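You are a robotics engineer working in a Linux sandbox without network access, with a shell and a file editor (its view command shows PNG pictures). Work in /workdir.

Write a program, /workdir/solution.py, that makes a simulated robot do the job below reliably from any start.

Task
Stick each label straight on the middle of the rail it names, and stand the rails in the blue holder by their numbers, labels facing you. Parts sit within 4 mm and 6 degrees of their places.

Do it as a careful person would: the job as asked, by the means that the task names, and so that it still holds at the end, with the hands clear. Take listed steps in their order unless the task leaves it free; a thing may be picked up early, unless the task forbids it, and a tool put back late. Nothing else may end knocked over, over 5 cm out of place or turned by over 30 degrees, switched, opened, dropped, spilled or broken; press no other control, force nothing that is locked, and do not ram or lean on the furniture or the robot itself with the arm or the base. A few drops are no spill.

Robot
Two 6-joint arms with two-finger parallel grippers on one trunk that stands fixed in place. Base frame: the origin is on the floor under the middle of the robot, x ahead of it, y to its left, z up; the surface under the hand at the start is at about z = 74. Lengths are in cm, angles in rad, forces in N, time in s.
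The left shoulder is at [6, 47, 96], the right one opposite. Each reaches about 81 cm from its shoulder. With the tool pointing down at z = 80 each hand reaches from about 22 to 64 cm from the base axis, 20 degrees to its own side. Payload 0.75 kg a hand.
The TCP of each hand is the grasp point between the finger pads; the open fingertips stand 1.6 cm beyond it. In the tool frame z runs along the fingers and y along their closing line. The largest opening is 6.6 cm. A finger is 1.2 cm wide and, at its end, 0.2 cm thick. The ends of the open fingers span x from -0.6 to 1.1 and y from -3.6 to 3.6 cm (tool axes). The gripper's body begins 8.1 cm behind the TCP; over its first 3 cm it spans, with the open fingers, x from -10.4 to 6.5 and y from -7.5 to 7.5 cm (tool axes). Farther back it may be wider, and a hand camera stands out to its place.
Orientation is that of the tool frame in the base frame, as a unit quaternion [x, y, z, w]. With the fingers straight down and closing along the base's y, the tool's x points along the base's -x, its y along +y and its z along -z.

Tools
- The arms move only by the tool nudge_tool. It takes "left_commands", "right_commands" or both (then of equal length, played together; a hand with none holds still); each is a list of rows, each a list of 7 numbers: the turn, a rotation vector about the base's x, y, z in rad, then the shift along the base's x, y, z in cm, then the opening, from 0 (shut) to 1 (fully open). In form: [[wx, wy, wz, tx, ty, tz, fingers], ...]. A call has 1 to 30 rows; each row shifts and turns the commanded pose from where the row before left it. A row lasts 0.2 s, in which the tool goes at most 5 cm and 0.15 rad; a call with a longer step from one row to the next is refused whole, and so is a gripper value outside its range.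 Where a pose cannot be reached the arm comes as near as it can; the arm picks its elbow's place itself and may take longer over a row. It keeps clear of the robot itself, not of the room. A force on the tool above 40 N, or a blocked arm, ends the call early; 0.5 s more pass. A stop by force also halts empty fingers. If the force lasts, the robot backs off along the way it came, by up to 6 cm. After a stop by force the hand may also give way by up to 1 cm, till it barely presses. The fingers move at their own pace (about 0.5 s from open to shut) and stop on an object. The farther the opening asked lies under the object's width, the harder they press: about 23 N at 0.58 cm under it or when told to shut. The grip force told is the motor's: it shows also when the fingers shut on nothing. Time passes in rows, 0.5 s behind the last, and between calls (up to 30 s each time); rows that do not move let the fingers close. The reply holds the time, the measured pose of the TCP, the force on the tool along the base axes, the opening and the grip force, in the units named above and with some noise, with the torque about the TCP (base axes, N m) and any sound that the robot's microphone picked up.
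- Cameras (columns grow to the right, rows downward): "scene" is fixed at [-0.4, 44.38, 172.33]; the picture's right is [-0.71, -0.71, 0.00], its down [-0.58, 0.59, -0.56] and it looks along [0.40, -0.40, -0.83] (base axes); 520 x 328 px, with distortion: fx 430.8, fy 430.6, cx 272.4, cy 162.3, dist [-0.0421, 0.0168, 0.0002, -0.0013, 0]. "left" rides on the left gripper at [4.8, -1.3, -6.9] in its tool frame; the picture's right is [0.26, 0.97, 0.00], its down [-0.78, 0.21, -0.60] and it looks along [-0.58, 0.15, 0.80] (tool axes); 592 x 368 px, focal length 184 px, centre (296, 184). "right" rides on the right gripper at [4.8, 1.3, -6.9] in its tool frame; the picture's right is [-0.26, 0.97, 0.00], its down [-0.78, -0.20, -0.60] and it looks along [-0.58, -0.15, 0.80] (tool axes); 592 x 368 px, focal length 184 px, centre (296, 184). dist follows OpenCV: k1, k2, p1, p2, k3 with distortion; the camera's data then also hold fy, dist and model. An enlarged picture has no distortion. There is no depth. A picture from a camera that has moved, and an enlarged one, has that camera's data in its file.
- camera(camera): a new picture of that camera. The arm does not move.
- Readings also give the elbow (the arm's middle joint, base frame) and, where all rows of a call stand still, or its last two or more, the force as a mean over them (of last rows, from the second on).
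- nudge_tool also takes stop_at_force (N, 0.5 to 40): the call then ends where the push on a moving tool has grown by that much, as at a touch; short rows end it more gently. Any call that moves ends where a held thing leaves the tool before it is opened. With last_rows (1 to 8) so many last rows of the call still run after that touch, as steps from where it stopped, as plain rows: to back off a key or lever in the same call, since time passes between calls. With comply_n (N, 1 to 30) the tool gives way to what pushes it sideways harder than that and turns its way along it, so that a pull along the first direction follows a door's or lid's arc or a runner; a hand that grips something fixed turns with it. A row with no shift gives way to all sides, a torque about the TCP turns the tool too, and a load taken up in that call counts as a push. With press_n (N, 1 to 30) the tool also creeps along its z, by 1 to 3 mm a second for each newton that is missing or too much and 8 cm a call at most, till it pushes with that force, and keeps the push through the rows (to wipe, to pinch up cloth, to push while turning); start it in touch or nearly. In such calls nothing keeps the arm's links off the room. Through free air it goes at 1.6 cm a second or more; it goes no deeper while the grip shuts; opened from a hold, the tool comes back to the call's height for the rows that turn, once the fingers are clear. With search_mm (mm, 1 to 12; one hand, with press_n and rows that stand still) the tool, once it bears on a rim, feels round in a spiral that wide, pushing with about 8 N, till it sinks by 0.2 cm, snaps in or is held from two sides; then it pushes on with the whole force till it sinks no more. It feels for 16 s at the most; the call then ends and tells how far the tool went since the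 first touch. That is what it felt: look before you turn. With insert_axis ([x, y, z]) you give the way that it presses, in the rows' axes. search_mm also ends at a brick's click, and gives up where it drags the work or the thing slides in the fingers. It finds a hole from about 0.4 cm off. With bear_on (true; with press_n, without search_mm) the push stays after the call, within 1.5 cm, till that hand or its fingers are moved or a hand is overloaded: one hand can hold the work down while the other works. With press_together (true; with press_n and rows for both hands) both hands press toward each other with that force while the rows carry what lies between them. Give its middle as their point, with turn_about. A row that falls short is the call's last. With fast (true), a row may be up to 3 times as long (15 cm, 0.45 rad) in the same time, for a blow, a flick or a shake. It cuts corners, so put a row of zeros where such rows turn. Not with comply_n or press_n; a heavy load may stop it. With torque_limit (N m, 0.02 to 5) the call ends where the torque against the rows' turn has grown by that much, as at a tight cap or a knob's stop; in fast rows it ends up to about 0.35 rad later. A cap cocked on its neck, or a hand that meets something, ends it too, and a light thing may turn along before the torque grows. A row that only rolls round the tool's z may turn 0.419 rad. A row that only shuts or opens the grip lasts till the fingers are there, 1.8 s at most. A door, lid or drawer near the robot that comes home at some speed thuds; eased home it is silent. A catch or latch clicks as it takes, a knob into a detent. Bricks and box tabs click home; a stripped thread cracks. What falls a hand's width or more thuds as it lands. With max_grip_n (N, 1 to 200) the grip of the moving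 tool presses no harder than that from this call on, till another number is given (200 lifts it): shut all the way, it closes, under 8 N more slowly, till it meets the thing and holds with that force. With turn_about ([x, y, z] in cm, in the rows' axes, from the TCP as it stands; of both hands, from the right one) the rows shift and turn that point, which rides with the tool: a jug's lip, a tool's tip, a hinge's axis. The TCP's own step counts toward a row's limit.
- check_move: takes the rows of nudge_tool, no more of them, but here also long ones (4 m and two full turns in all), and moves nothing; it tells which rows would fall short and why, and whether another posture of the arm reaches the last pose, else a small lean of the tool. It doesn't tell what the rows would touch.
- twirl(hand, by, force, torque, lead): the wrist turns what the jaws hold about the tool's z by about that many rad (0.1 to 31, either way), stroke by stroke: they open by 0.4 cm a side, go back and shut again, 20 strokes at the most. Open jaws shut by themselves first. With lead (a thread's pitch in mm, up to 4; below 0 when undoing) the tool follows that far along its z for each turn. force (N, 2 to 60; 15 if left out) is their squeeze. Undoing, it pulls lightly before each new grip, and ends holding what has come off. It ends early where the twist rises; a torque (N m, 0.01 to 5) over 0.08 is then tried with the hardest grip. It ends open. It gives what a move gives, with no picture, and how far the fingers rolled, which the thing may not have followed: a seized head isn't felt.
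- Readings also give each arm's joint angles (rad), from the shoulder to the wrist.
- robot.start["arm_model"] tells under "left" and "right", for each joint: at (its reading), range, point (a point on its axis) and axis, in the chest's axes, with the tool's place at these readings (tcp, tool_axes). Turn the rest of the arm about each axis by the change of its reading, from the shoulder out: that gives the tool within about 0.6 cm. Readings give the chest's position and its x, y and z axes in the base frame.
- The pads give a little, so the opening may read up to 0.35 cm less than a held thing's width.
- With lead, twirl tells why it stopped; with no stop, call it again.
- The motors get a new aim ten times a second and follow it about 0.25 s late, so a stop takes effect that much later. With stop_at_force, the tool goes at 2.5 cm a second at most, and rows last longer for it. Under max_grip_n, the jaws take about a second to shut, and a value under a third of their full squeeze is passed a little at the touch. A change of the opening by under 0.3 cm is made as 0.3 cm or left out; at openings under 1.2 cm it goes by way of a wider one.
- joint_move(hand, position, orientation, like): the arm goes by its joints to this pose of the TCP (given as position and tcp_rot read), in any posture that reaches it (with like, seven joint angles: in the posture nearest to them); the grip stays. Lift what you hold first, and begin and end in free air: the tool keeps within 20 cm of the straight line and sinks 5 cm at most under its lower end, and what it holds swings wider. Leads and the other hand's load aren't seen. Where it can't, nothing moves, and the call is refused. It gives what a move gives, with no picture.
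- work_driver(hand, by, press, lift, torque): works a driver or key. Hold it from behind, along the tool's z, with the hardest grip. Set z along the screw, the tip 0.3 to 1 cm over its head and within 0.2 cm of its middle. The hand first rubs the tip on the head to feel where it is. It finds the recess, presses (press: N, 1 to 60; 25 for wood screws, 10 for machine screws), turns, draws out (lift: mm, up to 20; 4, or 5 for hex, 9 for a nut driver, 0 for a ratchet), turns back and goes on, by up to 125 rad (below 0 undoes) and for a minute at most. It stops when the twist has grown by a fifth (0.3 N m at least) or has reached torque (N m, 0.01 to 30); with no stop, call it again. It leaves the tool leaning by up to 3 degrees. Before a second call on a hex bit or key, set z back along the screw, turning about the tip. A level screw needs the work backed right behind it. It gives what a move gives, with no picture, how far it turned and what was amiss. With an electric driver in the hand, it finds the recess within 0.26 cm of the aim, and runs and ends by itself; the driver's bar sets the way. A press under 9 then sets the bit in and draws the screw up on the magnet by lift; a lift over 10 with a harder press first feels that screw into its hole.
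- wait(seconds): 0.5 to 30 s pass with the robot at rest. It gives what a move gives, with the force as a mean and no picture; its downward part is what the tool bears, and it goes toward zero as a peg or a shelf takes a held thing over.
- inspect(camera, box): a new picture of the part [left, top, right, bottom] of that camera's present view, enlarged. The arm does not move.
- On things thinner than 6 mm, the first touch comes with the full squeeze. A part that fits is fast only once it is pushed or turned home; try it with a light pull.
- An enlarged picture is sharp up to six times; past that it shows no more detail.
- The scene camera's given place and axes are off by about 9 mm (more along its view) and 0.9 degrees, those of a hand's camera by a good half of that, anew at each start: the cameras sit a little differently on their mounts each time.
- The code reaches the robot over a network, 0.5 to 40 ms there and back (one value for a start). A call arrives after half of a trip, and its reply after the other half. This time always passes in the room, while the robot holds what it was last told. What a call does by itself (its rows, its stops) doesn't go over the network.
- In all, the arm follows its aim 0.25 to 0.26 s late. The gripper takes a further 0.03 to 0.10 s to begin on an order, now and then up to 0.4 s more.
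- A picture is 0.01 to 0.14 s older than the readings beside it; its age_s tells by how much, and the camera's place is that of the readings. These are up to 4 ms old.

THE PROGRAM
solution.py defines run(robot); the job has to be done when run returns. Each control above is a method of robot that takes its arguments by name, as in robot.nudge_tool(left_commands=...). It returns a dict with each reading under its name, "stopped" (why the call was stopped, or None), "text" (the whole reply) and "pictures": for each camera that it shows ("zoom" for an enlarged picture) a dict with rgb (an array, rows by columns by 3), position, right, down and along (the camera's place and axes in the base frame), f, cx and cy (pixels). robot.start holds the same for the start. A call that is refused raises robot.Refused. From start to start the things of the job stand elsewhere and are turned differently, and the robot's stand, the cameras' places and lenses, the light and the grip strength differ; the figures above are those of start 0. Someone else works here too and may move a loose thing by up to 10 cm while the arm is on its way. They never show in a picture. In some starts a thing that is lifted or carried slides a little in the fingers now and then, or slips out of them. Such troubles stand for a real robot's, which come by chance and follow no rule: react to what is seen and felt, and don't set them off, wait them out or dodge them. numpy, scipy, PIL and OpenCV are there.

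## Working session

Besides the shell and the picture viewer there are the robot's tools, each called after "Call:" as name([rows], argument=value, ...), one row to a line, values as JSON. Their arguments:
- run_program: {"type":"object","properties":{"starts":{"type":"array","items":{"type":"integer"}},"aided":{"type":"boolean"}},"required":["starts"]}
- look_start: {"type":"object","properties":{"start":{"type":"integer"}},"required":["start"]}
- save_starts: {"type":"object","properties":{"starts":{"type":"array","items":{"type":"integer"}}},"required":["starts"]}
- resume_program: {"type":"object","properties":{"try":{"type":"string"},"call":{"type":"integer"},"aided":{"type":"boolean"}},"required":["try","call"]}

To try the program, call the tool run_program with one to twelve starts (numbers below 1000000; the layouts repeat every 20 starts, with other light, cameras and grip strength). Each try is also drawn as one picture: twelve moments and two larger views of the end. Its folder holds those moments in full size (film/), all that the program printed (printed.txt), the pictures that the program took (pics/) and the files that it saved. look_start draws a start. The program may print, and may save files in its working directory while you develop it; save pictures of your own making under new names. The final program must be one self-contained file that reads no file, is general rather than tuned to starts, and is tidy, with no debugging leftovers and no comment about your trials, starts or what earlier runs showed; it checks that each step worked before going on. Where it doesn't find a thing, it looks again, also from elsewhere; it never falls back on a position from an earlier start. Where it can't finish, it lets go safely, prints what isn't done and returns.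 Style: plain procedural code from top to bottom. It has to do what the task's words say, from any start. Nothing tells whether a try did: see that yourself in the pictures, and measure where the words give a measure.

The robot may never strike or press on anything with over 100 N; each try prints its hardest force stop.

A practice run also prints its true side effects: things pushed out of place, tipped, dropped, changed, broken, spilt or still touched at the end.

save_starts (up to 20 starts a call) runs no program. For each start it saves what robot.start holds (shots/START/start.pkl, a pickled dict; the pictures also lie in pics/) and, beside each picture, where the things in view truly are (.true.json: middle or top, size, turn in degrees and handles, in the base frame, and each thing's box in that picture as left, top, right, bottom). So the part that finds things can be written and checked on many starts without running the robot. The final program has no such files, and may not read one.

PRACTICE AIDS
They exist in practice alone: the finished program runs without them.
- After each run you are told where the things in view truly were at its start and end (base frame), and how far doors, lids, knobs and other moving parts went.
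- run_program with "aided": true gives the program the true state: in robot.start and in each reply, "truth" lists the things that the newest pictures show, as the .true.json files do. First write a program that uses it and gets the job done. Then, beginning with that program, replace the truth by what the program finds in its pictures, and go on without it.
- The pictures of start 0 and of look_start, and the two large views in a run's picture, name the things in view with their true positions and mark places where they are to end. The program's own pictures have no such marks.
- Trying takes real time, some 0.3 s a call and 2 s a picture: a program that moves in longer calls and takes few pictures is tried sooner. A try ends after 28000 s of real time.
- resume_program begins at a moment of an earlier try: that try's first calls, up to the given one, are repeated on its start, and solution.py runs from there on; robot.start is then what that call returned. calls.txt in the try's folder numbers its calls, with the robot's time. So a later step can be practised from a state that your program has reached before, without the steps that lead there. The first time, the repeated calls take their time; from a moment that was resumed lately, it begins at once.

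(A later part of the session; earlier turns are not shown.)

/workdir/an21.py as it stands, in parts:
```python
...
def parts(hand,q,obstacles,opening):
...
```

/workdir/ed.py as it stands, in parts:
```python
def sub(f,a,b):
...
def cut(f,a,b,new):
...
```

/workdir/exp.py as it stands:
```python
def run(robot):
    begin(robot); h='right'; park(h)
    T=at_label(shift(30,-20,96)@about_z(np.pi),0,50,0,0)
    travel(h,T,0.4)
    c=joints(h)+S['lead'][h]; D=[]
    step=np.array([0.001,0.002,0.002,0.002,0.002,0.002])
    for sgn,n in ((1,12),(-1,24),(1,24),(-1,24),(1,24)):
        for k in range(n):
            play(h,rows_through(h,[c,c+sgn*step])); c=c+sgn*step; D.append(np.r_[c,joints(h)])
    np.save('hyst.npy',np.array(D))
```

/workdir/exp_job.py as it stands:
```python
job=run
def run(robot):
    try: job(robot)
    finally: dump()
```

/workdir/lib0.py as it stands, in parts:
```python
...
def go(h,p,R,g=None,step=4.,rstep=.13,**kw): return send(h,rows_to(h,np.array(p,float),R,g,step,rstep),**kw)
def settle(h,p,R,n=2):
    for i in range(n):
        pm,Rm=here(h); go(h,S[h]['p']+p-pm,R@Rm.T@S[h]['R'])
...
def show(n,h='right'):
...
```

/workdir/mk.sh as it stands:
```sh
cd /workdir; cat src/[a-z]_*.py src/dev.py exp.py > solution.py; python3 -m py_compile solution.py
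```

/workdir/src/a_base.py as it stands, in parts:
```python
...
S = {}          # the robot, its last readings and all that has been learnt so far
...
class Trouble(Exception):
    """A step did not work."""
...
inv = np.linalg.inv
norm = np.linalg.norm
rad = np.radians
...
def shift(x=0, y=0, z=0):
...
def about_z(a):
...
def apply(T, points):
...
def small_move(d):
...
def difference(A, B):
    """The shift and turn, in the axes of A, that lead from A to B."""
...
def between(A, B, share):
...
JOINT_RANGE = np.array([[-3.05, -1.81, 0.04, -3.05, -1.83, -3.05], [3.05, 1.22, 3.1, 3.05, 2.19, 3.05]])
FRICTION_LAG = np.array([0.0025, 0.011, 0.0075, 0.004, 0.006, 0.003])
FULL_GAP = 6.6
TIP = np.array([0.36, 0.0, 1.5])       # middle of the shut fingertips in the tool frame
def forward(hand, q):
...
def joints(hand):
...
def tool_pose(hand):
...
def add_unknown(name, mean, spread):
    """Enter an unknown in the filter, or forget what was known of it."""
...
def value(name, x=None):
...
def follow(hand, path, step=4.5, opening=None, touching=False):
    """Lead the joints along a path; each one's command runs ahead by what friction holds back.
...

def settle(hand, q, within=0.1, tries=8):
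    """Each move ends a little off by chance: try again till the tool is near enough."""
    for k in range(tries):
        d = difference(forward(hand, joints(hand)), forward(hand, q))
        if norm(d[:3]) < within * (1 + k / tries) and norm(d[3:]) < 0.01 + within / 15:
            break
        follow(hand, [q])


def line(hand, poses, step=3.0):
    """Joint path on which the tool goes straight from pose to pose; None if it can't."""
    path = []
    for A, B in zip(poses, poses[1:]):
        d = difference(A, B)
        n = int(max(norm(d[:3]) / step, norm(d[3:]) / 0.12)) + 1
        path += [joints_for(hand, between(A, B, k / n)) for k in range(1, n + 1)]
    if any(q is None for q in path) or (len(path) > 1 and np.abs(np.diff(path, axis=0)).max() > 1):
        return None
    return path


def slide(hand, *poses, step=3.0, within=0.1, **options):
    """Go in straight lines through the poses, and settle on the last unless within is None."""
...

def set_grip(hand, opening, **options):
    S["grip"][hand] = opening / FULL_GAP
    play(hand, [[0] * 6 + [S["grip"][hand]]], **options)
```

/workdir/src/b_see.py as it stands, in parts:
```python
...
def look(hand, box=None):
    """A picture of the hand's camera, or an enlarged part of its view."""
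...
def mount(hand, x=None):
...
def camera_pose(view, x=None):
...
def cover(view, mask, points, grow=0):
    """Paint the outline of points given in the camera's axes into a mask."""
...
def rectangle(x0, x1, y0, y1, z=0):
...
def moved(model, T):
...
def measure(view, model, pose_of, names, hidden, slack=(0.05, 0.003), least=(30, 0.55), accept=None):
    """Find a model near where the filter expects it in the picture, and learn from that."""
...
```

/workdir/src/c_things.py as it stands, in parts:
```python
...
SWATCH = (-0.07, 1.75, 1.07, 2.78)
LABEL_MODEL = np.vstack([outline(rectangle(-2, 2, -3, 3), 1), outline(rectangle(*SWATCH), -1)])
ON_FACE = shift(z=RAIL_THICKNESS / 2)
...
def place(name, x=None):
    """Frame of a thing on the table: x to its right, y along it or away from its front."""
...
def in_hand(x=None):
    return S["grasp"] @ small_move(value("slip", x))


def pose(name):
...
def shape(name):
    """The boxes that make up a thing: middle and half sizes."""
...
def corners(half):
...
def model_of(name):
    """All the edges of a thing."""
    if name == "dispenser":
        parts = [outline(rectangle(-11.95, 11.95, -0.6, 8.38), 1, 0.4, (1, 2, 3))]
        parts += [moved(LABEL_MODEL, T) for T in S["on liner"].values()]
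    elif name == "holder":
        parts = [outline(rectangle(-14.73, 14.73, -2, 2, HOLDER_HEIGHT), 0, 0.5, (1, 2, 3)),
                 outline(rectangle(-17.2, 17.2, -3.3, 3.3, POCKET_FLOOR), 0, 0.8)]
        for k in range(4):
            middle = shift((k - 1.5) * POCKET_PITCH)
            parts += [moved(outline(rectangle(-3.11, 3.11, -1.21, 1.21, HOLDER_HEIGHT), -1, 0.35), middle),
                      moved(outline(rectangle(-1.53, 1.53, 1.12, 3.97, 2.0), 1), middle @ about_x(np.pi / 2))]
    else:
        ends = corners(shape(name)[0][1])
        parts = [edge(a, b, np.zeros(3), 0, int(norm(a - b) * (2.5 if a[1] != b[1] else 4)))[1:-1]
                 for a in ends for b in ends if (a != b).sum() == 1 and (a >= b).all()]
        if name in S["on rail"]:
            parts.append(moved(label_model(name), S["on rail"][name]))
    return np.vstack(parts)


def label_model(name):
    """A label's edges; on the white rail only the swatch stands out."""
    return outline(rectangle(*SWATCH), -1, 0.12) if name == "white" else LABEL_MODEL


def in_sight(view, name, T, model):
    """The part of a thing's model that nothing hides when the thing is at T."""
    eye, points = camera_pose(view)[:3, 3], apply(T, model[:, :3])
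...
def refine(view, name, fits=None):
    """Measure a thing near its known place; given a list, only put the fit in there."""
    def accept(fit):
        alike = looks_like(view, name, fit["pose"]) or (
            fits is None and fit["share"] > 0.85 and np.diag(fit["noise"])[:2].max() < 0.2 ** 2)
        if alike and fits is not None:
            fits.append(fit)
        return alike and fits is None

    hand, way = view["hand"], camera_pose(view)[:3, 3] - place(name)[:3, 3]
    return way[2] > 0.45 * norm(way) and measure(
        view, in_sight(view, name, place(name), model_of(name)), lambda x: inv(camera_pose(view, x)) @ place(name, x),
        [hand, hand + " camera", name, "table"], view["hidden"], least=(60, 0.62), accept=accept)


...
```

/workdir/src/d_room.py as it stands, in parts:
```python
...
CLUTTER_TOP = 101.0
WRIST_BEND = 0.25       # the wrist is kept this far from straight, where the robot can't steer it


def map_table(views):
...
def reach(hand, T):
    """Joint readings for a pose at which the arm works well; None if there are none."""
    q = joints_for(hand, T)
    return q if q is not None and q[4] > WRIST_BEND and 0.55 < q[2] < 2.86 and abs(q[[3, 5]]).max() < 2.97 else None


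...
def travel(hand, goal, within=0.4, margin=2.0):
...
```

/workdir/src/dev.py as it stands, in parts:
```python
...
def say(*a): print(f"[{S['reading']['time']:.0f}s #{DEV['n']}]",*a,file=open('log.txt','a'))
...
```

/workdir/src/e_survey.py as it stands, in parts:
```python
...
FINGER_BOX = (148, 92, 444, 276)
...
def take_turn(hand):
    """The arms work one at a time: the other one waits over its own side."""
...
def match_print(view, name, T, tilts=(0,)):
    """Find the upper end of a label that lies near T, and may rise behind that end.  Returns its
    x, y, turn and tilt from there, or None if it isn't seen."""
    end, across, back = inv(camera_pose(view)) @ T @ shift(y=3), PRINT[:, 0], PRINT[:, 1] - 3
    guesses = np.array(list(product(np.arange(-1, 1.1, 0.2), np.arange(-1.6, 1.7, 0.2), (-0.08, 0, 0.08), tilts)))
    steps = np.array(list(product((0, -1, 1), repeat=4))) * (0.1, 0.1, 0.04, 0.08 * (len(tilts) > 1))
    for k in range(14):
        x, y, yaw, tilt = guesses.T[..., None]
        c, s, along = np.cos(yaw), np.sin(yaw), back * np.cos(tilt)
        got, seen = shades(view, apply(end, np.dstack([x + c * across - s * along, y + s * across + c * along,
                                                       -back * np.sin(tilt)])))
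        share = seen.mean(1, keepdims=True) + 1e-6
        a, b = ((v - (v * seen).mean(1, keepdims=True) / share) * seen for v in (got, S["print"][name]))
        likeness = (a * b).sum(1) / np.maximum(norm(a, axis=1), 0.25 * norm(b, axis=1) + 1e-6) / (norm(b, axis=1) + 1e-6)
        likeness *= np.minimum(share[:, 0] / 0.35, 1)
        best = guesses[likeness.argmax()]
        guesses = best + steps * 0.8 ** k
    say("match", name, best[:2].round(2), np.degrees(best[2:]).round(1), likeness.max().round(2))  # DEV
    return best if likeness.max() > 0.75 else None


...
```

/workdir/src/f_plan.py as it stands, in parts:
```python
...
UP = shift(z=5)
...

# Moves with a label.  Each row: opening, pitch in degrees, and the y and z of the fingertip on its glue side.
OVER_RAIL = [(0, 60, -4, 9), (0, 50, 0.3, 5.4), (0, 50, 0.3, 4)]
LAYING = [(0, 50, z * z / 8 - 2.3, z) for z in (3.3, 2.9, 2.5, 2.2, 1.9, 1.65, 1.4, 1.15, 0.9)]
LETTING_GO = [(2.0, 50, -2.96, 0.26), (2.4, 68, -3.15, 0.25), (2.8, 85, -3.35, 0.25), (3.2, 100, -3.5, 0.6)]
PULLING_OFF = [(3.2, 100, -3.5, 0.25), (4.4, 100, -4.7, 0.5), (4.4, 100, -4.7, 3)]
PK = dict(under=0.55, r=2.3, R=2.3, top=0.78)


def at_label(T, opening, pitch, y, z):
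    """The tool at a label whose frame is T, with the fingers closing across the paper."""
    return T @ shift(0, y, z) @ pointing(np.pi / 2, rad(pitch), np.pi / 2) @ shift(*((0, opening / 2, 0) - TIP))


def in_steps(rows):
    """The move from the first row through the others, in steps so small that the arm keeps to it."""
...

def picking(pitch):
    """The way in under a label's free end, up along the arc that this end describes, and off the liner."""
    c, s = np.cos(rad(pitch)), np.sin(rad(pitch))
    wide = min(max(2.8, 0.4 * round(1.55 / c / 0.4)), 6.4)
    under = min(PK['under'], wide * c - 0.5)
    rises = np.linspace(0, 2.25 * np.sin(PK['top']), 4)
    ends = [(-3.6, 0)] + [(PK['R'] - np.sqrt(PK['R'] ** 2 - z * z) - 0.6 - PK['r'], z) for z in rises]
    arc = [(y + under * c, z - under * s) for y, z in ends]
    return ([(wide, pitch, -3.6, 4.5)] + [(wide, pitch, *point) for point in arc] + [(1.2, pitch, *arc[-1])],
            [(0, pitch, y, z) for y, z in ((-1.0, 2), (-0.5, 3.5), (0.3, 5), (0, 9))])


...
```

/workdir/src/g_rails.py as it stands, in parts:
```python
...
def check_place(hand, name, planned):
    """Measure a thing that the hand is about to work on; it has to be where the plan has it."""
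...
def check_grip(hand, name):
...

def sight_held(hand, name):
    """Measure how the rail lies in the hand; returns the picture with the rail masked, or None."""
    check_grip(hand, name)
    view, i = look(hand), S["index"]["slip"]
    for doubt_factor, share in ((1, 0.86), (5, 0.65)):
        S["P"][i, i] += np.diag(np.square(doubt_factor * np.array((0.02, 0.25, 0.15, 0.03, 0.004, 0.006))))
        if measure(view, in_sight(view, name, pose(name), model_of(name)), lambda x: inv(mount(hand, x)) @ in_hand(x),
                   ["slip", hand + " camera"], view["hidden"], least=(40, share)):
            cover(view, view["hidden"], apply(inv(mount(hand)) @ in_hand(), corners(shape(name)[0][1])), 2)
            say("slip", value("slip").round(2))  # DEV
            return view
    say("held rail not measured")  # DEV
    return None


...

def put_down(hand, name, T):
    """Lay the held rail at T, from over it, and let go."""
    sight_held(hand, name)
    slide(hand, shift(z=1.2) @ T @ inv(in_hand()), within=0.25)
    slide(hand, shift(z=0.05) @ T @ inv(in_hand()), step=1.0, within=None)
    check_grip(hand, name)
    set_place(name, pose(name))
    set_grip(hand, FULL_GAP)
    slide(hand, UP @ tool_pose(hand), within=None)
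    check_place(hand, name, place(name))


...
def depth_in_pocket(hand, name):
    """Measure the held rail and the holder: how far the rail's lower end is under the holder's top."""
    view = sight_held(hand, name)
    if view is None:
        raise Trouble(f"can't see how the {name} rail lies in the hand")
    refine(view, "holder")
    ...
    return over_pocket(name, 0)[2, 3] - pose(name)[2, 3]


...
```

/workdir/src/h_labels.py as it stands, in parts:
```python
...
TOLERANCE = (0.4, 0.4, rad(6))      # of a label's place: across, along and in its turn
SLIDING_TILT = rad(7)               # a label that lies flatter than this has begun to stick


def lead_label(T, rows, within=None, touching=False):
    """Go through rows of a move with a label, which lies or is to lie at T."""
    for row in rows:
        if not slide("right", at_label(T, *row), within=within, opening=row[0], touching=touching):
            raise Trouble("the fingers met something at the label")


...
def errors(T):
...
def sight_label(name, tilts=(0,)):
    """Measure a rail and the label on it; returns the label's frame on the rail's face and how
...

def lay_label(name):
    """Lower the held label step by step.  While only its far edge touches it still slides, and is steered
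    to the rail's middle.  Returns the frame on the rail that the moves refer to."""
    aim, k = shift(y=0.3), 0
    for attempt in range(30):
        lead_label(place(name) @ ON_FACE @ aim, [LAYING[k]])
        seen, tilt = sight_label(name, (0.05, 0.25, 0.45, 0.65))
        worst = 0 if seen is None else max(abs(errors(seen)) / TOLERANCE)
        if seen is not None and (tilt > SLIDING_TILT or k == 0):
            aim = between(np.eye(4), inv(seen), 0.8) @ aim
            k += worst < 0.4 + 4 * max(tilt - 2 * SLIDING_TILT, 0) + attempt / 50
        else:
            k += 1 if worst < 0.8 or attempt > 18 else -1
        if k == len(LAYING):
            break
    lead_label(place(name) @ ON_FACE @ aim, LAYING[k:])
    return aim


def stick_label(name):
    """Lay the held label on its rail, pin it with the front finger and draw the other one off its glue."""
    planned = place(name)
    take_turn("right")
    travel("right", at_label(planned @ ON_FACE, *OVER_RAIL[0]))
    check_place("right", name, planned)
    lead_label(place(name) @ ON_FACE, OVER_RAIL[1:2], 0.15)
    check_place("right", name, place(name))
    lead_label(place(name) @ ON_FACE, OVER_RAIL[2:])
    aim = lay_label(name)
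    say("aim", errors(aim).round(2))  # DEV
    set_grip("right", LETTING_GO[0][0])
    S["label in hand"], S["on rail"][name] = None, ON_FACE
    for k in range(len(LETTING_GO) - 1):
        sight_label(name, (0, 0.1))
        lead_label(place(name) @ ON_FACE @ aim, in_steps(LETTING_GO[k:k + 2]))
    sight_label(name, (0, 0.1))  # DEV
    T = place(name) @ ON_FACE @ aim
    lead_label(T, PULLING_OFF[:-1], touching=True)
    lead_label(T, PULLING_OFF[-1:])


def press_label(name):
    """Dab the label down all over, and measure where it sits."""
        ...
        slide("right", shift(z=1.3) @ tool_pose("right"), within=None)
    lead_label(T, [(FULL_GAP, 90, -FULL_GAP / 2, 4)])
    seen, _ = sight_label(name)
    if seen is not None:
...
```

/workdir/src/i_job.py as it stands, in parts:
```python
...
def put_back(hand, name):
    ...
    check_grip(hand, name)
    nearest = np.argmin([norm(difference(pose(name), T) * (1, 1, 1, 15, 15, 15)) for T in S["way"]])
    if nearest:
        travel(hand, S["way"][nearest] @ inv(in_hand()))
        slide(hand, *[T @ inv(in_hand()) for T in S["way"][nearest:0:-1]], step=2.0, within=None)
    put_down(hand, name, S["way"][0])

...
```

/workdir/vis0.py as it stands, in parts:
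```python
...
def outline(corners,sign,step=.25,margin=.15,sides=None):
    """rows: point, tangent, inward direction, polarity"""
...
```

View /workdir/v/m1.png

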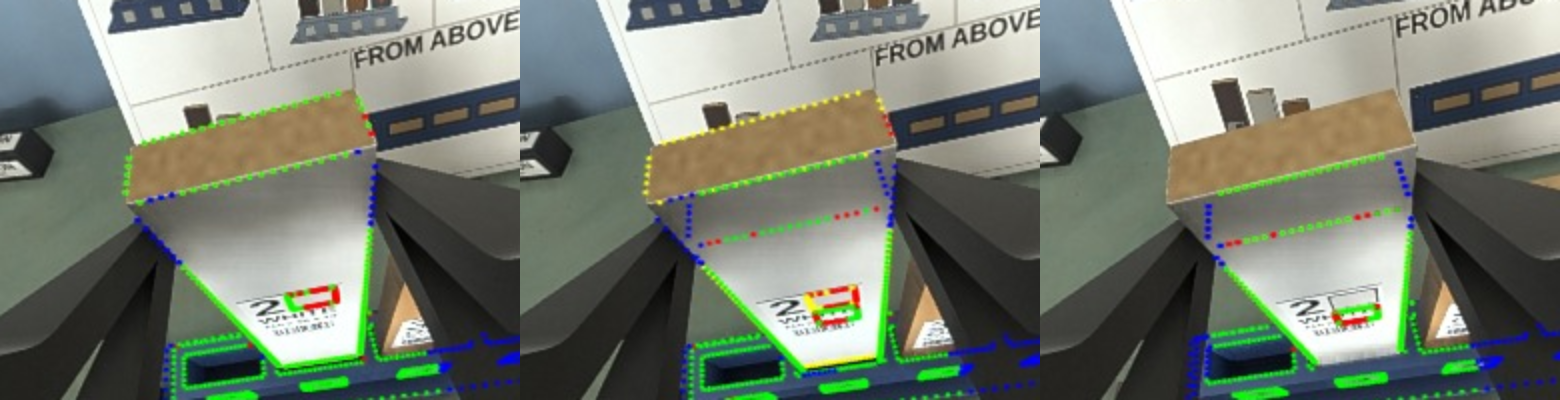

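```bash
cd /workdir; cat ed.py; cp -r src src_old3; python3 - <<'E'
from ed import *
# bare models
sub('src/c_things.py','''        if name in S["on rail"]:
            parts.append(moved(label_model(name), S["on rail"][name]))
    return np.vstack(parts)


def label_model(name):
    """A label's edges; on the white rail only the swatch stands out."""
    return outline(rectangle(*SWATCH), -1, 0.12) if name == "white" else LABEL_MODEL
''','''    return np.vstack(parts)


def with_label(name):
    """A thing's edges and those of its label, which tell its ends apart; on white only the swatch shows."""
    if name not in S["on rail"]:
        return model_of(name)
    label = outline(rectangle(*SWATCH), -1, 0.12) if name == "white" else LABEL_MODEL
    return np.vstack([model_of(name), moved(label, S["on rail"][name])])
''')
sub('src/c_things.py','''    hand, way = view["hand"], camera_pose(view)[:3, 3] - place(name)[:3, 3]
    return way[2] > 0.45 * norm(way) and measure(
        view, in_sight(view, name, place(name), model_of(name)), lambda x: inv(camera_pose(view, x)) @ place(name, x),
''','''    hand, way = view["hand"], camera_pose(view)[:3, 3] - place(name)[:3, 3]
    model = in_sight(view, name, place(name), model_of(name) if fits is None else with_label(name))
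    return way[2] > 0.45 * norm(way) and measure(
        view, model, lambda x: inv(camera_pose(view, x)) @ place(name, x),
''')
sub('src/c_things.py','''    return S["grasp"] @ small_move(value("slip", x))
''','''    """The held rail's frame in the tool's; it may have slid and turned between the pads."""
    pads = shift(*apply(S["grasp"], TIP - (0, 0, 0.7)))
    return inv(S["grasp"]) @ pads @ small_move(value("slip", x)) @ inv(pads)
''')
cut('src/g_rails.py','def sight_held','def put_down','''def sight_held(hand, name, box=None):
    """Measure how the rail lies in the hand; returns the picture with the rail masked, or None."""
    check_grip(hand, name)
    view = look(hand, box)
    for play, share in ((1, 0.86), (4, 0.75), (1, 0.6)):
        add_unknown("slip", value("slip") * (0, 1, 1, 1, 0, 0), (0.05, 0.25 * play, 0.15 * play, 0.04 * play, 0.01, 0.01))
        if measure(view, in_sight(view, name, pose(name), model_of(name)), lambda x: inv(mount(hand, x)) @ in_hand(x),
                   ["slip", hand + " camera"], view["hidden"], least=(40, share)):
            cover(view, view["hidden"], apply(inv(mount(hand)) @ in_hand(), corners(shape(name)[0][1])), 2)
            say("slip", value("slip").round(2))  # DEV
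            return view
    say("held rail not measured")  # DEV
    return None


def take(hand, name, G):
    """Grip a lying rail across its width."""
    planned = place(name)
    take_turn(hand)
    set_grip(hand, FULL_GAP)
    travel(hand, UP @ planned @ G)
    check_place(hand, name, planned)
    slide(hand, shift(z=2.4) @ place(name) @ G, within=0.15)
    check_place(hand, name, place(name))
    if not creep(hand, place(name) @ G):
        raise Trouble(f"the fingers met something at the {name} rail")
    set_grip(hand, 0)
    show("shut", hand)  # DEV
    check_grip(hand, name)
    S["where"][name], S["grasp"], S["way"] = hand, G, [place(name)]
    add_unknown("slip", np.zeros(6), np.zeros(6))


''')
sub('src/g_rails.py','''    view = sight_held(hand, name)
    if view is None:''','''    view = sight_held(hand, name, FINGER_BOX)
    if view is None:''')
sub('src/a_base.py','''def set_grip(''','''def creep(hand, goal, step=0.35):
    """Go straight to a pose in small steps, which the arm keeps to best; False if the tool is held back."""
    start = tool_pose(hand)
    count = int(norm(difference(start, goal)[:3]) / step) + 1
    for k in range(1, count + 1):
        T = between(start, goal, k / count)
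        if not slide(hand, T, within=None) or norm(difference(tool_pose(hand), T)[:3]) > 0.8:
            return False
    return True


def set_grip(''')
sub('src/a_base.py','''            break
        follow(hand, [q])
''','''            break
        if not follow(hand, [q]) or norm(difference(forward(hand, joints(hand)), forward(hand, q))[:3]) > max(1, 0.8 * norm(d[:3])):
            raise Trouble(f"the {hand} arm is held back")
''')
sub('src/a_base.py','0.0025, 0.011, 0.0075, 0.004, 0.006, 0.003','0.0025, 0.012, 0.0065, 0.004, 0.005, 0.003')
sub('src/d_room.py','''    return q if q is not None and q[4] > WRIST_BEND and 0.55 < q[2] < 2.86 and abs(q[[3, 5]]).max() < 2.97 else None
''','''    return q if q is not None and (q > EASY_RANGE[0]).all() and (q < EASY_RANGE[1]).all() else None
''')
sub('src/d_room.py','''can't steer it
''','''can't steer it
EASY_RANGE = np.array([[-2.97, -1.73, 0.6, -2.97, WRIST_BEND, -2.97], [2.97, 1.15, 2.86, 2.97, 2.14, 2.97]])
''')
cut('src/f_plan.py','# Moves with a label','def at_label','''# Moves with a label.  Each row: opening, pitch in degrees, and the y and z of the fingertip on its glue side.
OVER_RAIL = [(0, 60, -4, 9), (0, 50, 0.3, 5.4), (0, 50, 0.1, 4)]
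PEELING_UP, LAID = (0, 50, -0.7, 3.4), (0, 50, -2.35, 1.1)
LETTING_GO = [(2.0, 50, -3.1, 0.46), (2.4, 68, -3.6, 0.45), (2.8, 85, -4.05, 0.45), (3.2, 100, -4.45, 0.65)]
PULLING_OFF = [(3.2, 100, -4.45, 0.3), (4.4, 100, -5.65, 0.55), (4.4, 100, -5.65, 3)]


def laying(z):
    """The row that keeps the held label's far edge at its place while the fingertips sink to z."""
    return 0, 50, 0.022 * z ** 3 - 2.1, z


''')
cut('src/f_plan.py','def picking','    arc = [','''def picking(pitch, depth=0.55):
    """The way in under a label's free end, up along the arc that this end describes, and off the liner."""
    c, s = np.cos(rad(pitch)), np.sin(rad(pitch))
    wide = min(max(2.8, 0.4 * round(1.55 / c / 0.4)), 6.4)
    under = min(depth, wide * c - 0.5)
    ends = [(-3.6, 0)] + [(-0.6 - np.sqrt(2.3 ** 2 - z * z), z) for z in np.linspace(0, 1.58, 4)]
''')
cut('src/h_labels.py','def lay_label','def press_label','''def lay_label(name):
    """Lower the held label step by step.  While only its far edge touches it still slides, and is steered
    to the rail's middle; if it takes hold off the middle, it is peeled up again.  Returns the frame that
    the moves refer to."""
    aim, z = shift(y=0.5), 3.3
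    for attempt in range(30):
        lead_label(place(name) @ ON_FACE @ aim, [laying(z)])
        seen, tilt = sight_label(name, (0.05, 0.25, 0.45, 0.65))
        tool = inv(place(name) @ ON_FACE) @ tool_pose("right")
        z = apply(tool, TIP)[2]
        if seen is None:
            z -= 0.3
        else:
            x, y, yaw = errors(inv(seen) @ tool @ inv(at_label(np.eye(4), *laying(z))))
            aim, worst = shift(x, y) @ about_z(yaw), norm(errors(seen) / TOLERANCE)
            if tilt > SLIDING_TILT:
                ready = tilt < HOVERING_TILT + rad(2) and worst < 0.3 + attempt / 80
                z -= min((tilt - (rad(3) if ready else HOVERING_TILT)) / TILT_PER_CM, 0.5)
            elif worst < 0.65 + attempt / 100:
                break
            else:
                say("peel")  # DEV
                lead_label(place(name) @ ON_FACE @ seen @ aim, in_steps([laying(z), PEELING_UP]))
                z = 3.0
        if z < LAID[3] + 0.2:
            break
    T = place(name) @ ON_FACE @ aim
    lead_label(T, in_steps([laying(z), LAID]))
    sight_label(name, (0, 0.1)); say("aim", errors(aim).round(2))  # DEV
    return T


def stick_label(name):
    """Lay the held label on its rail, pin it with the front finger and draw the other one off its glue."""
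    planned = place(name)
    take_turn("right")
    travel("right", at_label(planned @ ON_FACE, *OVER_RAIL[0]))
    check_place("right", name, planned)
    lead_label(place(name) @ ON_FACE, OVER_RAIL[1:2], 0.15)
    check_place("right", name, place(name))
    lead_label(place(name) @ ON_FACE, OVER_RAIL[2:])
    T = lay_label(name)
    set_grip("right", LETTING_GO[0][0])
    S["label in hand"], S["on rail"][name] = None, ON_FACE
    sight_label(name, (0, 0.1))  # DEV
    lead_label(T, in_steps(LETTING_GO))
    sight_label(name, (0, 0.1))
    lead_label(T, PULLING_OFF[:-1], touching=True)
    lead_label(T, PULLING_OFF[-1:])


''')
sub('src/h_labels.py','''has begun to stick
''','''has begun to stick
HOVERING_TILT = rad(11)
TILT_PER_CM = rad(20)               # how its tilt follows the height of the fingertips
''')
sub('src/h_labels.py','''touching=touching):
            raise''','''touching=touching) and not touching:
            raise''')
sub('src/e_survey.py','''        guesses = best + steps * 0.8 ** k
''','''        guesses = np.maximum(best + steps * 0.8 ** k, (-9, -9, -9, 0))
''')
sub('src/i_job.py','''    nearest = np.argmin([norm(difference(pose(name), T) * (1, 1, 1, 15, 15, 15)) for T in S["way"]])
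    if nearest:
        travel(hand, S["way"][nearest] @ inv(in_hand()))
        slide(hand, *[T @ inv(in_hand()) for T in S["way"][nearest:0:-1]], step=2.0, within=None)
''','''    nearest = 1 + np.argmin([norm(difference(pose(name), T) * (1, 1, 1, 15, 15, 15)) for T in S["way"][1:]])
    travel(hand, S["way"][nearest] @ inv(in_hand()))
    slide(hand, *[T @ inv(in_hand()) for T in S["way"][nearest:0:-1]], step=2.0, within=None)
''')
E
grep -n "stopped in row" runs/041_start69/log.txt | cut -c1-400; grep -n "#4[5-8]\]" runs/041_start69/log.txt | cut -c1-30; awk '$2>240 && $2<275' runs/041_start69/calls.txt | tr '\n' ';'
```

```text
def sub(f,a,b):
    f='/workdir/src/'+f+'.py'; s=open(f).read(); assert s.count(a)==1,(f,a,s.count(a)); open(f,'w').write(s.replace(a,b))
def cut(f,a,b,new):
    f='/workdir/src/'+f+'.py'; s=open(f).read(); i=s.index(a); j=s.index(b,i) if b else len(s); open(f,'w').write(s[:i]+new+s[j:])
51:[230s #47]   reading stopped in row 1 (right hand): the force on the tool passed its limit at 40 N (the readings are from after the stop); the commanded pose is now the measured one [6.6, 1.4]
300:[938s #190]   reading stopped in row 1 (right hand): the force on the tool passed its limit at 40 N (the readings are from after the stop); the commanded pose is now the measured one [6.6, 1.46]
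44:[211s #45] match grey [-0.2
45:[211s #45] tip [-0.06 -3.3 
46:[215s #46] match grey [-0.2
47:[215s #46] tip [-0.07 -3.66
48:[218s #47] match grey [ 0.0
49:[218s #47] tip [ 0.28 -4.75
50:[230s #47] SETBACK the fing
51:[230s #47]   reading stoppe
52:[230s #47]   truth [[27.6, 
53:[236s #48] check grey [ 0.2
198 241.1 s nudge_tool;199 245.2 s nudge_tool;200 245.2 s camera;201 250.7 s nudge_tool;202 251.6 s nudge_tool;203 253.0 s nudge_tool;204 258.9 s nudge_tool;205 258.9 s camera;206 263.6 s nudge_tool;207 263.6 s camera;208 265.4 s nudge_tool;209 266.1 s nudge_tool;210 266.1 s camera;211 267.9 s nudge_tool;212 268.6 s nudge_tool;213 268.6 s camera;214 270.3 s nudge_tool;215 271.1 s nudge_tool;216 271.8 s nudge_tool;217 272.5 s nudge_tool;218 272.5 s camera;219 274.2 s nudge_tool;220 274.2 s camera;Traceback (most recent call last):
  File "<stdin>", line 3, in <module>
  File "/workdir/ed.py", line 2, in sub
    f='/workdir/src/'+f+'.py'; s=open(f).read(); assert s.count(a)==1,(f,a,s.count(a)); open(f,'w').write(s.replace(a,b))
                                 ~~~~^^^
FileNotFoundError: [Errno 2] No such file or directory: '/workdir/src/src/c_things.py.py'
```

```bash
cd /workdir; python3 - <<'E'
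from ed import *
sub('c_things','''        if name in S["on rail"]:
            parts.append(moved(label_model(name), S["on rail"][name]))
    return np.vstack(parts)


def label_model(name):
    """A label's edges; on the white rail only the swatch stands out."""
    return outline(rectangle(*SWATCH), -1, 0.12) if name == "white" else LABEL_MODEL
''','''    return np.vstack(parts)


def with_label(name):
    """A thing's edges and those of its label, which tell its ends apart; on white only the swatch shows."""
    if name not in S["on rail"]:
        return model_of(name)
    label = outline(rectangle(*SWATCH), -1, 0.12) if name == "white" else LABEL_MODEL
    return np.vstack([model_of(name), moved(label, S["on rail"][name])])
''')
sub('c_things','''    hand, way = view["hand"], camera_pose(view)[:3, 3] - place(name)[:3, 3]
    return way[2] > 0.45 * norm(way) and measure(
        view, in_sight(view, name, place(name), model_of(name)), lambda x: inv(camera_pose(view, x)) @ place(name, x),
''','''    hand, way = view["hand"], camera_pose(view)[:3, 3] - place(name)[:3, 3]
    model = in_sight(view, name, place(name), model_of(name) if fits is None else with_label(name))
    return way[2] > 0.45 * norm(way) and measure(
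        view, model, lambda x: inv(camera_pose(view, x)) @ place(name, x),
''')
sub('c_things','''    return S["grasp"] @ small_move(value("slip", x))
''','''    """The held rail's frame in the tool's; it may have slid and turned between the pads."""
    pads = shift(*apply(S["grasp"], TIP - (0, 0, 0.7)))
    return inv(S["grasp"]) @ pads @ small_move(value("slip", x)) @ inv(pads)
''')
cut('g_rails','def sight_held','def put_down','''def sight_held(hand, name, box=None):
    """Measure how the rail lies in the hand; returns the picture with the rail masked, or None."""
    check_grip(hand, name)
    view = look(hand, box)
    for scale, share in ((1, 0.86), (4, 0.75), (1, 0.6)):
        add_unknown("slip", value("slip") * (0, 1, 1, 1, 0, 0), (0.05, 0.25 * scale, 0.15 * scale, 0.04 * scale, 0.01, 0.01))
        if measure(view, in_sight(view, name, pose(name), model_of(name)), lambda x: inv(mount(hand, x)) @ in_hand(x),
                   ["slip", hand + " camera"], view["hidden"], least=(40, share)):
            cover(view, view["hidden"], apply(inv(mount(hand)) @ in_hand(), corners(shape(name)[0][1])), 2)
            say("slip", value("slip").round(2))  # DEV
            return view
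    say("held rail not measured")  # DEV
    return None


def take(hand, name, G):
    """Grip a lying rail across its width."""
    planned = place(name)
    take_turn(hand)
    set_grip(hand, FULL_GAP)
    travel(hand, UP @ planned @ G)
    check_place(hand, name, planned)
    slide(hand, shift(z=2.4) @ place(name) @ G, within=0.15)
    check_place(hand, name, place(name))
    if not creep(hand, place(name) @ G):
        raise Trouble(f"the fingers met something at the {name} rail")
    set_grip(hand, 0)
    show("shut", hand)  # DEV
    check_grip(hand, name)
    S["where"][name], S["grasp"], S["way"] = hand, G, [place(name)]
    add_unknown("slip", np.zeros(6), np.zeros(6))


''')
sub('g_rails','''    view = sight_held(hand, name)
    if view is None:''','''    view = sight_held(hand, name, FINGER_BOX)
    if view is None:''')
sub('a_base','''def set_grip(''','''def creep(hand, goal, step=0.35):
    """Go straight to a pose in small steps, which the arm keeps to best; False if the tool is held back."""
    start = tool_pose(hand)
    count = int(norm(difference(start, goal)[:3]) / step) + 1
    for k in range(1, count + 1):
        T = between(start, goal, k / count)
        if not slide(hand, T, within=None) or norm(difference(tool_pose(hand), T)[:3]) > 0.8:
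            return False
    return True


def set_grip(''')
cut('a_base','def settle','def line','''def settle(hand, q, within=0.1, tries=8):
    """Each move ends a little off by chance: try again till the tool is near enough."""
    for k in range(tries):
        d = difference(forward(hand, joints(hand)), forward(hand, q))
        if norm(d[:3]) < within * (1 + k / tries) and norm(d[3:]) < 0.01 + within / 15:
            break
        if k > 1 and norm(d[:3]) > within + 1:
            raise Trouble(f"the {hand} arm is held back")
        follow(hand, [q])


''')
sub('a_base','0.0025, 0.011, 0.0075, 0.004, 0.006, 0.003','0.0025, 0.012, 0.0065, 0.004, 0.005, 0.003')
sub('d_room','''    return q if q is not None and q[4] > WRIST_BEND and 0.55 < q[2] < 2.86 and abs(q[[3, 5]]).max() < 2.97 else None
''','''    return q if q is not None and (q > EASY_RANGE[0]).all() and (q < EASY_RANGE[1]).all() else None
''')
sub('d_room','''can't steer it
''','''can't steer it
EASY_RANGE = np.array([[-2.97, -1.73, 0.6, -2.97, WRIST_BEND, -2.97], [2.97, 1.15, 2.86, 2.97, 2.14, 2.97]])
''')
cut('f_plan','# Moves with a label','def at_label','''# Moves with a label.  Each row: opening, pitch in degrees, and the y and z of the fingertip on its glue side.
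OVER_RAIL = [(0, 60, -4, 9), (0, 50, 0.3, 5.4), (0, 50, 0.1, 4)]
PEELING_UP, LAID = (0, 50, -0.7, 3.4), (0, 50, -2.35, 1.1)
LETTING_GO = [(2.0, 50, -3.1, 0.46), (2.4, 68, -3.6, 0.45), (2.8, 85, -4.05, 0.45), (3.2, 100, -4.45, 0.65)]
PULLING_OFF = [(3.2, 100, -4.45, 0.3), (4.4, 100, -5.65, 0.55), (4.4, 100, -5.65, 3)]


def laying(z):
    """The row that keeps the held label's far edge at its place while the fingertips sink to z."""
    return 0, 50, 0.022 * z ** 3 - 2.1, z


''')
cut('f_plan','def picking','    arc = [','''def picking(pitch, depth=0.55):
    """The way in under a label's free end, up along the arc that this end describes, and off the liner."""
    c, s = np.cos(rad(pitch)), np.sin(rad(pitch))
    wide = min(max(2.8, 0.4 * round(1.55 / c / 0.4)), 6.4)
    under = min(depth, wide * c - 0.5)
    ends = [(-3.6, 0)] + [(-0.6 - np.sqrt(2.3 ** 2 - z * z), z) for z in np.linspace(0, 1.58, 4)]
''')
cut('h_labels','def lay_label','    lead_label(T, [(FULL_GAP, 90','''def lay_label(name):
    """Lower the held label step by step.  While only its far edge touches it still slides, and is steered
    to the rail's middle; if it takes hold off the middle, it is peeled up again.  Returns the frame that
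    the moves refer to."""
    aim, z = shift(y=0.5), 3.3
    for attempt in range(30):
        lead_label(place(name) @ ON_FACE @ aim, [laying(z)])
        seen, tilt = sight_label(name, (0.05, 0.25, 0.45, 0.65))
        tool = inv(place(name) @ ON_FACE) @ tool_pose("right")
        z = apply(tool, TIP)[2]
        if seen is None:
            z -= 0.3
        else:
            x, y, yaw = errors(inv(seen) @ tool @ inv(at_label(np.eye(4), *laying(z))))
            aim, worst = shift(x, y) @ about_z(yaw), norm(errors(seen) / TOLERANCE)
            if tilt > SLIDING_TILT:
                ready = tilt < HOVERING_TILT + rad(2) and worst < 0.3 + attempt / 80
                z -= min((tilt - (rad(3) if ready else HOVERING_TILT)) / TILT_PER_CM, 0.5)
            elif worst < 0.65 + attempt / 100:
                break
            else:
                say("peel")  # DEV
                lead_label(place(name) @ ON_FACE @ seen @ aim, in_steps([laying(z), PEELING_UP]))
                z = 3.0
        if z < LAID[3] + 0.2:
            break
    T = place(name) @ ON_FACE @ aim
    lead_label(T, in_steps([laying(z), LAID]))
    sight_label(name, (0, 0.1)); say("aim", errors(aim).round(2))  # DEV
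    return T


def stick_label(name):
    """Lay the held label on its rail, pin it with the front finger and draw the other one off its glue."""
    planned = place(name)
    take_turn("right")
    travel("right", at_label(planned @ ON_FACE, *OVER_RAIL[0]))
    check_place("right", name, planned)
    lead_label(place(name) @ ON_FACE, OVER_RAIL[1:2], 0.15)
    check_place("right", name, place(name))
    lead_label(place(name) @ ON_FACE, OVER_RAIL[2:])
    T = lay_label(name)
    set_grip("right", LETTING_GO[0][0])
    S["label in hand"], S["on rail"][name] = None, ON_FACE
    sight_label(name, (0, 0.1))  # DEV
    lead_label(T, in_steps(LETTING_GO))
    sight_label(name, (0, 0.1))
    lead_label(T, PULLING_OFF[:-1], touching=True)
    lead_label(T, PULLING_OFF[-1:])


def dab(T, opening):
    """Press with both fingertips till the push is felt."""
    lead_label(T, [(opening, 90, -opening / 2, z) for z in (1.0, 0.6)])
    free = S["reading"]["right_ft_force"][2]
    for z in (0.3, 0.05, -0.15, -0.35):
        lead_label(T, [(opening, 90, -opening / 2, z)], touching=True)
        if S["reading"]["stopped"] or (z < 0.1 and S["reading"]["right_ft_force"][2] > free + 6):
            break
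    say("dab", z, free, S["reading"]["right_ft_force"][2])  # DEV
    slide("right", shift(z=1.2) @ tool_pose("right"), within=None)


def press_label(name):
    """Dab the label down all over, and measure where it sits."""
    sight_label(name)
    T = place(name) @ ON_FACE
    for opening, x in ((1.6, -1.1), (1.6, 1.1), (4.4, 1.1), (4.4, -1.1)):
        dab(T @ shift(x), opening)
''')
sub('h_labels','''has begun to stick
''','''has begun to stick
HOVERING_TILT = rad(11)
TILT_PER_CM = rad(20)               # how its tilt follows the height of the fingertips
''')
sub('h_labels','''touching=touching):
            raise''','''touching=touching) and not touching:
            raise''')
sub('e_survey','''        guesses = best + steps * 0.8 ** k
''','''        guesses = np.maximum(best + steps * 0.8 ** k, (-9, -9, -9, 0))
''')
sub('i_job','''    nearest = np.argmin([norm(difference(pose(name), T) * (1, 1, 1, 15, 15, 15)) for T in S["way"]])
    if nearest:
        travel(hand, S["way"][nearest] @ inv(in_hand()))
        slide(hand, *[T @ inv(in_hand()) for T in S["way"][nearest:0:-1]], step=2.0, within=None)
''','''    nearest = 1 + np.argmin([norm(difference(pose(name), T) * (1, 1, 1, 15, 15, 15)) for T in S["way"][1:]])
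    travel(hand, S["way"][nearest] @ inv(in_hand()))
    slide(hand, *[T @ inv(in_hand()) for T in S["way"][nearest:0:-1]], step=2.0, within=None)
''')
E
cp exp_job.py exp.py; bash mk.sh;  (OMP_NUM_THREADS=1 timeout 550 python3 an18.py 0 10 > v/p0.txt 2>&1 &) ; OMP_NUM_THREADS=1 timeout 550 python3 an18.py 10 20 > v/p1.txt 2>&1; sleep 15; cat v/p0.txt v/p1.txt | cut -c1-220
```

```text
0 [55, 75, 75, 70] gre:R#*r0 oak:L#*r0 whi:L#*r0.5 wal:L#*r0.5  21s
1 [75, 70, 75, 75] gre:R#*r0 oak:R#*r0 whi:L#*r0.5 wal:R#*r0  29s
2 [70, 65, 65, 65] gre:R#*r0 oak:R#*r0 whi:LR#*r0 wal:R#*r0  30s
3 [70, 70, 65, 65] gre:R#*r0.5 oak:R#*r1 whi:L#*r0 wal:R#*r0  20s
4 [70, 70, 75, 70] gre:Rd#*r0 oak:L#*r0 whi:L#*r0 wal:Ld#*r0.5  15s
5 [70, 70, 70, 65] gre:R#*r0 oak:Ld#*r0 whi:L#*r0 wal:Ld#*r0.5  15s
6 [70, 70, 65, 65] gre:R#*r0 oak:L#*r0 whi:L#*r0 wal:R#*r0.5  16s
7 [65, 65, 65, 65] gre:R#*r0 oak:LR#*r0 whi:L#*r0 wal:R#*r0  35s
8 [70, 75, 70, 65] gre:#*r0 oak:L#*r0 whi:L#*r0.5 wal:L#*r0.5  12s
9 [65, 70, 70, 65] gre:R#*r0 oak:R#*r0 whi:L#*r0.5 wal:R#*r0  16s
10 [70, 70, 70, 70] gre:R#*r0 oak:Ld#*r0 whi:L#*r0.5 wal:L#*r0.5  21s
11 [70, 65, 65, 65] gre:R#*r0 oak:R#*r0 whi:L#R*r0.5 wal:R#*r0  42s
12 [65, 65, 70, 70] gre:R#*r1 oak:L#*r0 whi:L#*r0 wal:L#*r0.5  19s
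13 [65, 65, 65, 65] gre:R#*r0 oak:L#*r0 whi:L#*r0 wal:R#*r0.5  22s
14 [70, 70, 65, 65] gre:R#*r0 oak:L#*r0 whi:L#*r0 wal:L#*r0  16s
15 [65, 65, 65, 65] gre:R#*r0.5 oak:L#*r0 whi:L#*r0 wal:L#*r0  15s
16 [65, 70, 70, 65] gre:R#*r0 oak:L#*r0 whi:L#*r0 wal:L#*r0  17s
17 [65, 65, 65, 65] gre:#*r0 oak:R#*r0 whi:L#*r0 wal:R#*r0  18s
18 [65, 70, 70, 65] gre:#*r0 oak:R#*r0 whi:LR#*r0.5 wal:R#*r0  24s
19 [65, 65, 65, 65] gre:R#*r0 oak:R#*r0 whi:L#*r0 wal:R#*r0  16s
```

Call:
run_program(starts=[69,67,64,71], aided=true)

```text
start 69: the program ran to its end; ended at 901 s after 886 calls; force stops 0; side effects: none; picture: runs/043_start69/film.png
truly, at the start (base frame, cm): walnut rail middle [35.6, -5.7, 74.9], turned -87.0 degrees; walnut rail label middle [26.9, -59.0, 81.6], turned -107.0 degrees; white rail middle [47.4, 16.5, 74.9], turned 110.0 degrees; white rail label middle [30.4, -47.5, 81.6], turned -107.0 degrees; oak rail middle [31.7, 4.2, 74.9], turned -79.0 degrees; oak rail label middle [25.1, -64.7, 81.6], turned -107.0 degrees; grey rail middle [27.6, -31.6, 74.9], turned -37.0 degrees; grey rail label middle [28.6, -53.3, 81.6], turned -107.0 degrees; labelling leaflet middle [69.0, -22.5, 87.3], turned -94.0 degrees
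truly, at the end (base frame, cm): walnut rail middle [42.0, -17.3, 86.8], turned -90.0 degrees; walnut rail label middle [41.0, -17.3, 86.4], turned -90.0 degrees; white rail middle [42.0, -24.4, 85.3], turned 90.0 degrees; white rail label middle [41.1, -24.5, 85.4], turned -89.0 degrees; oak rail middle [42.0, -31.7, 83.8], turned -90.0 degrees; oak rail label middle [41.1, -31.7, 83.7], turned -90.0 degrees; grey rail middle [42.0, -38.9, 82.3], turned -90.0 degrees; grey rail label middle [41.1, -38.7, 82.2], turned -90.0 degrees; part label dispenser middle [31.7, -57.3, 77.7], turned -107.0 degrees
Not done: the label is not true on the middle of the walnut rail.

start 67: the program ran to its end; ended at 870 s after 838 calls; force stops 0; side effects: none; picture: runs/043_start67/film.png
truly, at the start (base frame, cm): walnut rail middle [42.7, -1.4, 74.9], turned -82.0 degrees; walnut rail label middle [47.3, -62.8, 81.6], turned -87.0 degrees; white rail middle [39.6, 23.9, 74.9], turned 5.0 degrees; white rail label middle [46.7, -50.8, 81.6], turned -87.0 degrees; oak rail middle [43.0, 7.5, 74.9], turned -90.0 degrees; oak rail label middle [47.6, -68.8, 81.6], turned -87.0 degrees; grey rail middle [32.5, -22.0, 74.9], turned 27.0 degrees; grey rail label middle [47.0, -56.8, 81.6], turned -87.0 degrees
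truly, at the end (base frame, cm): walnut rail middle [52.0, -12.3, 86.8], turned -90.0 degrees; walnut rail label middle [51.0, -12.3, 86.5], turned -90.0 degrees; white rail middle [52.1, -19.4, 85.3], turned 90.0 degrees; white rail label middle [51.1, -19.5, 85.4], turned -90.0 degrees; oak rail middle [52.0, -26.6, 83.8], turned -90.0 degrees; oak rail label middle [51.0, -26.7, 83.8], turned -90.0 degrees; grey rail middle [51.9, -33.8, 82.3], turned 90.0 degrees; grey rail label middle [51.0, -33.9, 82.2], turned -90.0 degrees; part label dispenser middle [51.3, -59.6, 77.7], turned -87.0 degrees

start 64: the program ran to its end; ended at 1006 s after 971 calls; force stops 0; side effects: none; picture: runs/043_start64/film.png
truly, at the start (base frame, cm): walnut rail middle [30.3, 8.8, 74.9], turned -97.0 degrees; walnut rail label middle [30.9, -50.4, 81.6], turned -96.0 degrees; white rail middle [34.3, 30.3, 74.9], turned -111.0 degrees; white rail label middle [32.2, -38.5, 81.6], turned -96.0 degrees; oak rail middle [31.5, 18.7, 74.9], turned -83.0 degrees; oak rail label middle [30.2, -56.4, 81.6], turned -96.0 degrees; grey rail middle [25.9, -14.2, 74.9], turned -102.0 degrees; grey rail label middle [31.5, -44.4, 81.6], turned -96.0 degrees; ribbon box middle [75.0, 29.0, 76.5], turned -100.0 degrees; labelling leaflet middle [66.7, -17.1, 87.3], turned -91.0 degrees
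truly, at the end (base frame, cm): walnut rail middle [42.0, -2.3, 86.8], turned 90.0 degrees; walnut rail label middle [41.1, -2.3, 86.7], turned -90.0 degrees; white rail middle [42.1, -9.3, 85.3], turned -90.0 degrees; white rail label middle [41.2, -9.0, 85.0], turned -90.0 degrees; oak rail middle [42.0, -16.7, 83.8], turned 90.0 degrees; oak rail label middle [41.1, -16.7, 83.8], turned -90.0 degrees; grey rail middle [42.0, -23.9, 82.3], turned -90.0 degrees; grey rail label middle [41.1, -23.8, 82.1], turned -90.0 degrees; part label dispenser middle [35.2, -47.8, 77.7], turned -96.0 degrees

start 71: the program ran to its end; ended at 1028 s after 1019 calls; force stops 0; side effects: none; picture: runs/043_start71/film.png
truly, at the start (base frame, cm): walnut rail middle [32.3, -9.0, 74.9], turned -81.0 degrees; walnut rail label middle [31.0, -59.2, 81.6], turned -56.0 degrees; white rail middle [43.7, 18.5, 74.9], turned -44.0 degrees; white rail label middle [24.4, -49.3, 81.6], turned -56.0 degrees; oak rail middle [34.2, 1.4, 74.9], turned -100.0 degrees; oak rail label middle [34.4, -64.2, 81.6], turned -56.0 degrees; grey rail middle [27.2, -31.7, 74.9], turned -27.0 degrees; grey rail label middle [27.7, -54.3, 81.6], turned -56.0 degrees; part label dispenser middle [32.8, -54.4, 77.7], turned -56.0 degrees; labelling leaflet middle [69.2, -27.3, 87.3], turned -87.0 degrees
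truly, at the end (base frame, cm): walnut rail middle [42.0, -17.2, 86.8], turned -90.0 degrees; walnut rail label middle [41.1, -17.2, 86.9], turned -90.0 degrees; white rail middle [42.0, -24.4, 85.3], turned -90.0 degrees; white rail label middle [41.0, -24.4, 85.3], turned -90.0 degrees; oak rail middle [41.9, -31.7, 83.8], turned -90.0 degrees; oak rail label middle [41.0, -31.7, 83.8], turned -90.0 degrees; grey rail middle [42.0, -38.9, 82.3], turned -90.0 degrees; grey rail label middle [41.0, -38.8, 82.3], turned -90.0 degrees; part label dispenser middle [32.8, -54.5, 77.7], turned -56.0 degrees
Setback: the grey rail is not in the fingers
Setback: the walnut rail is not in the fingers
```

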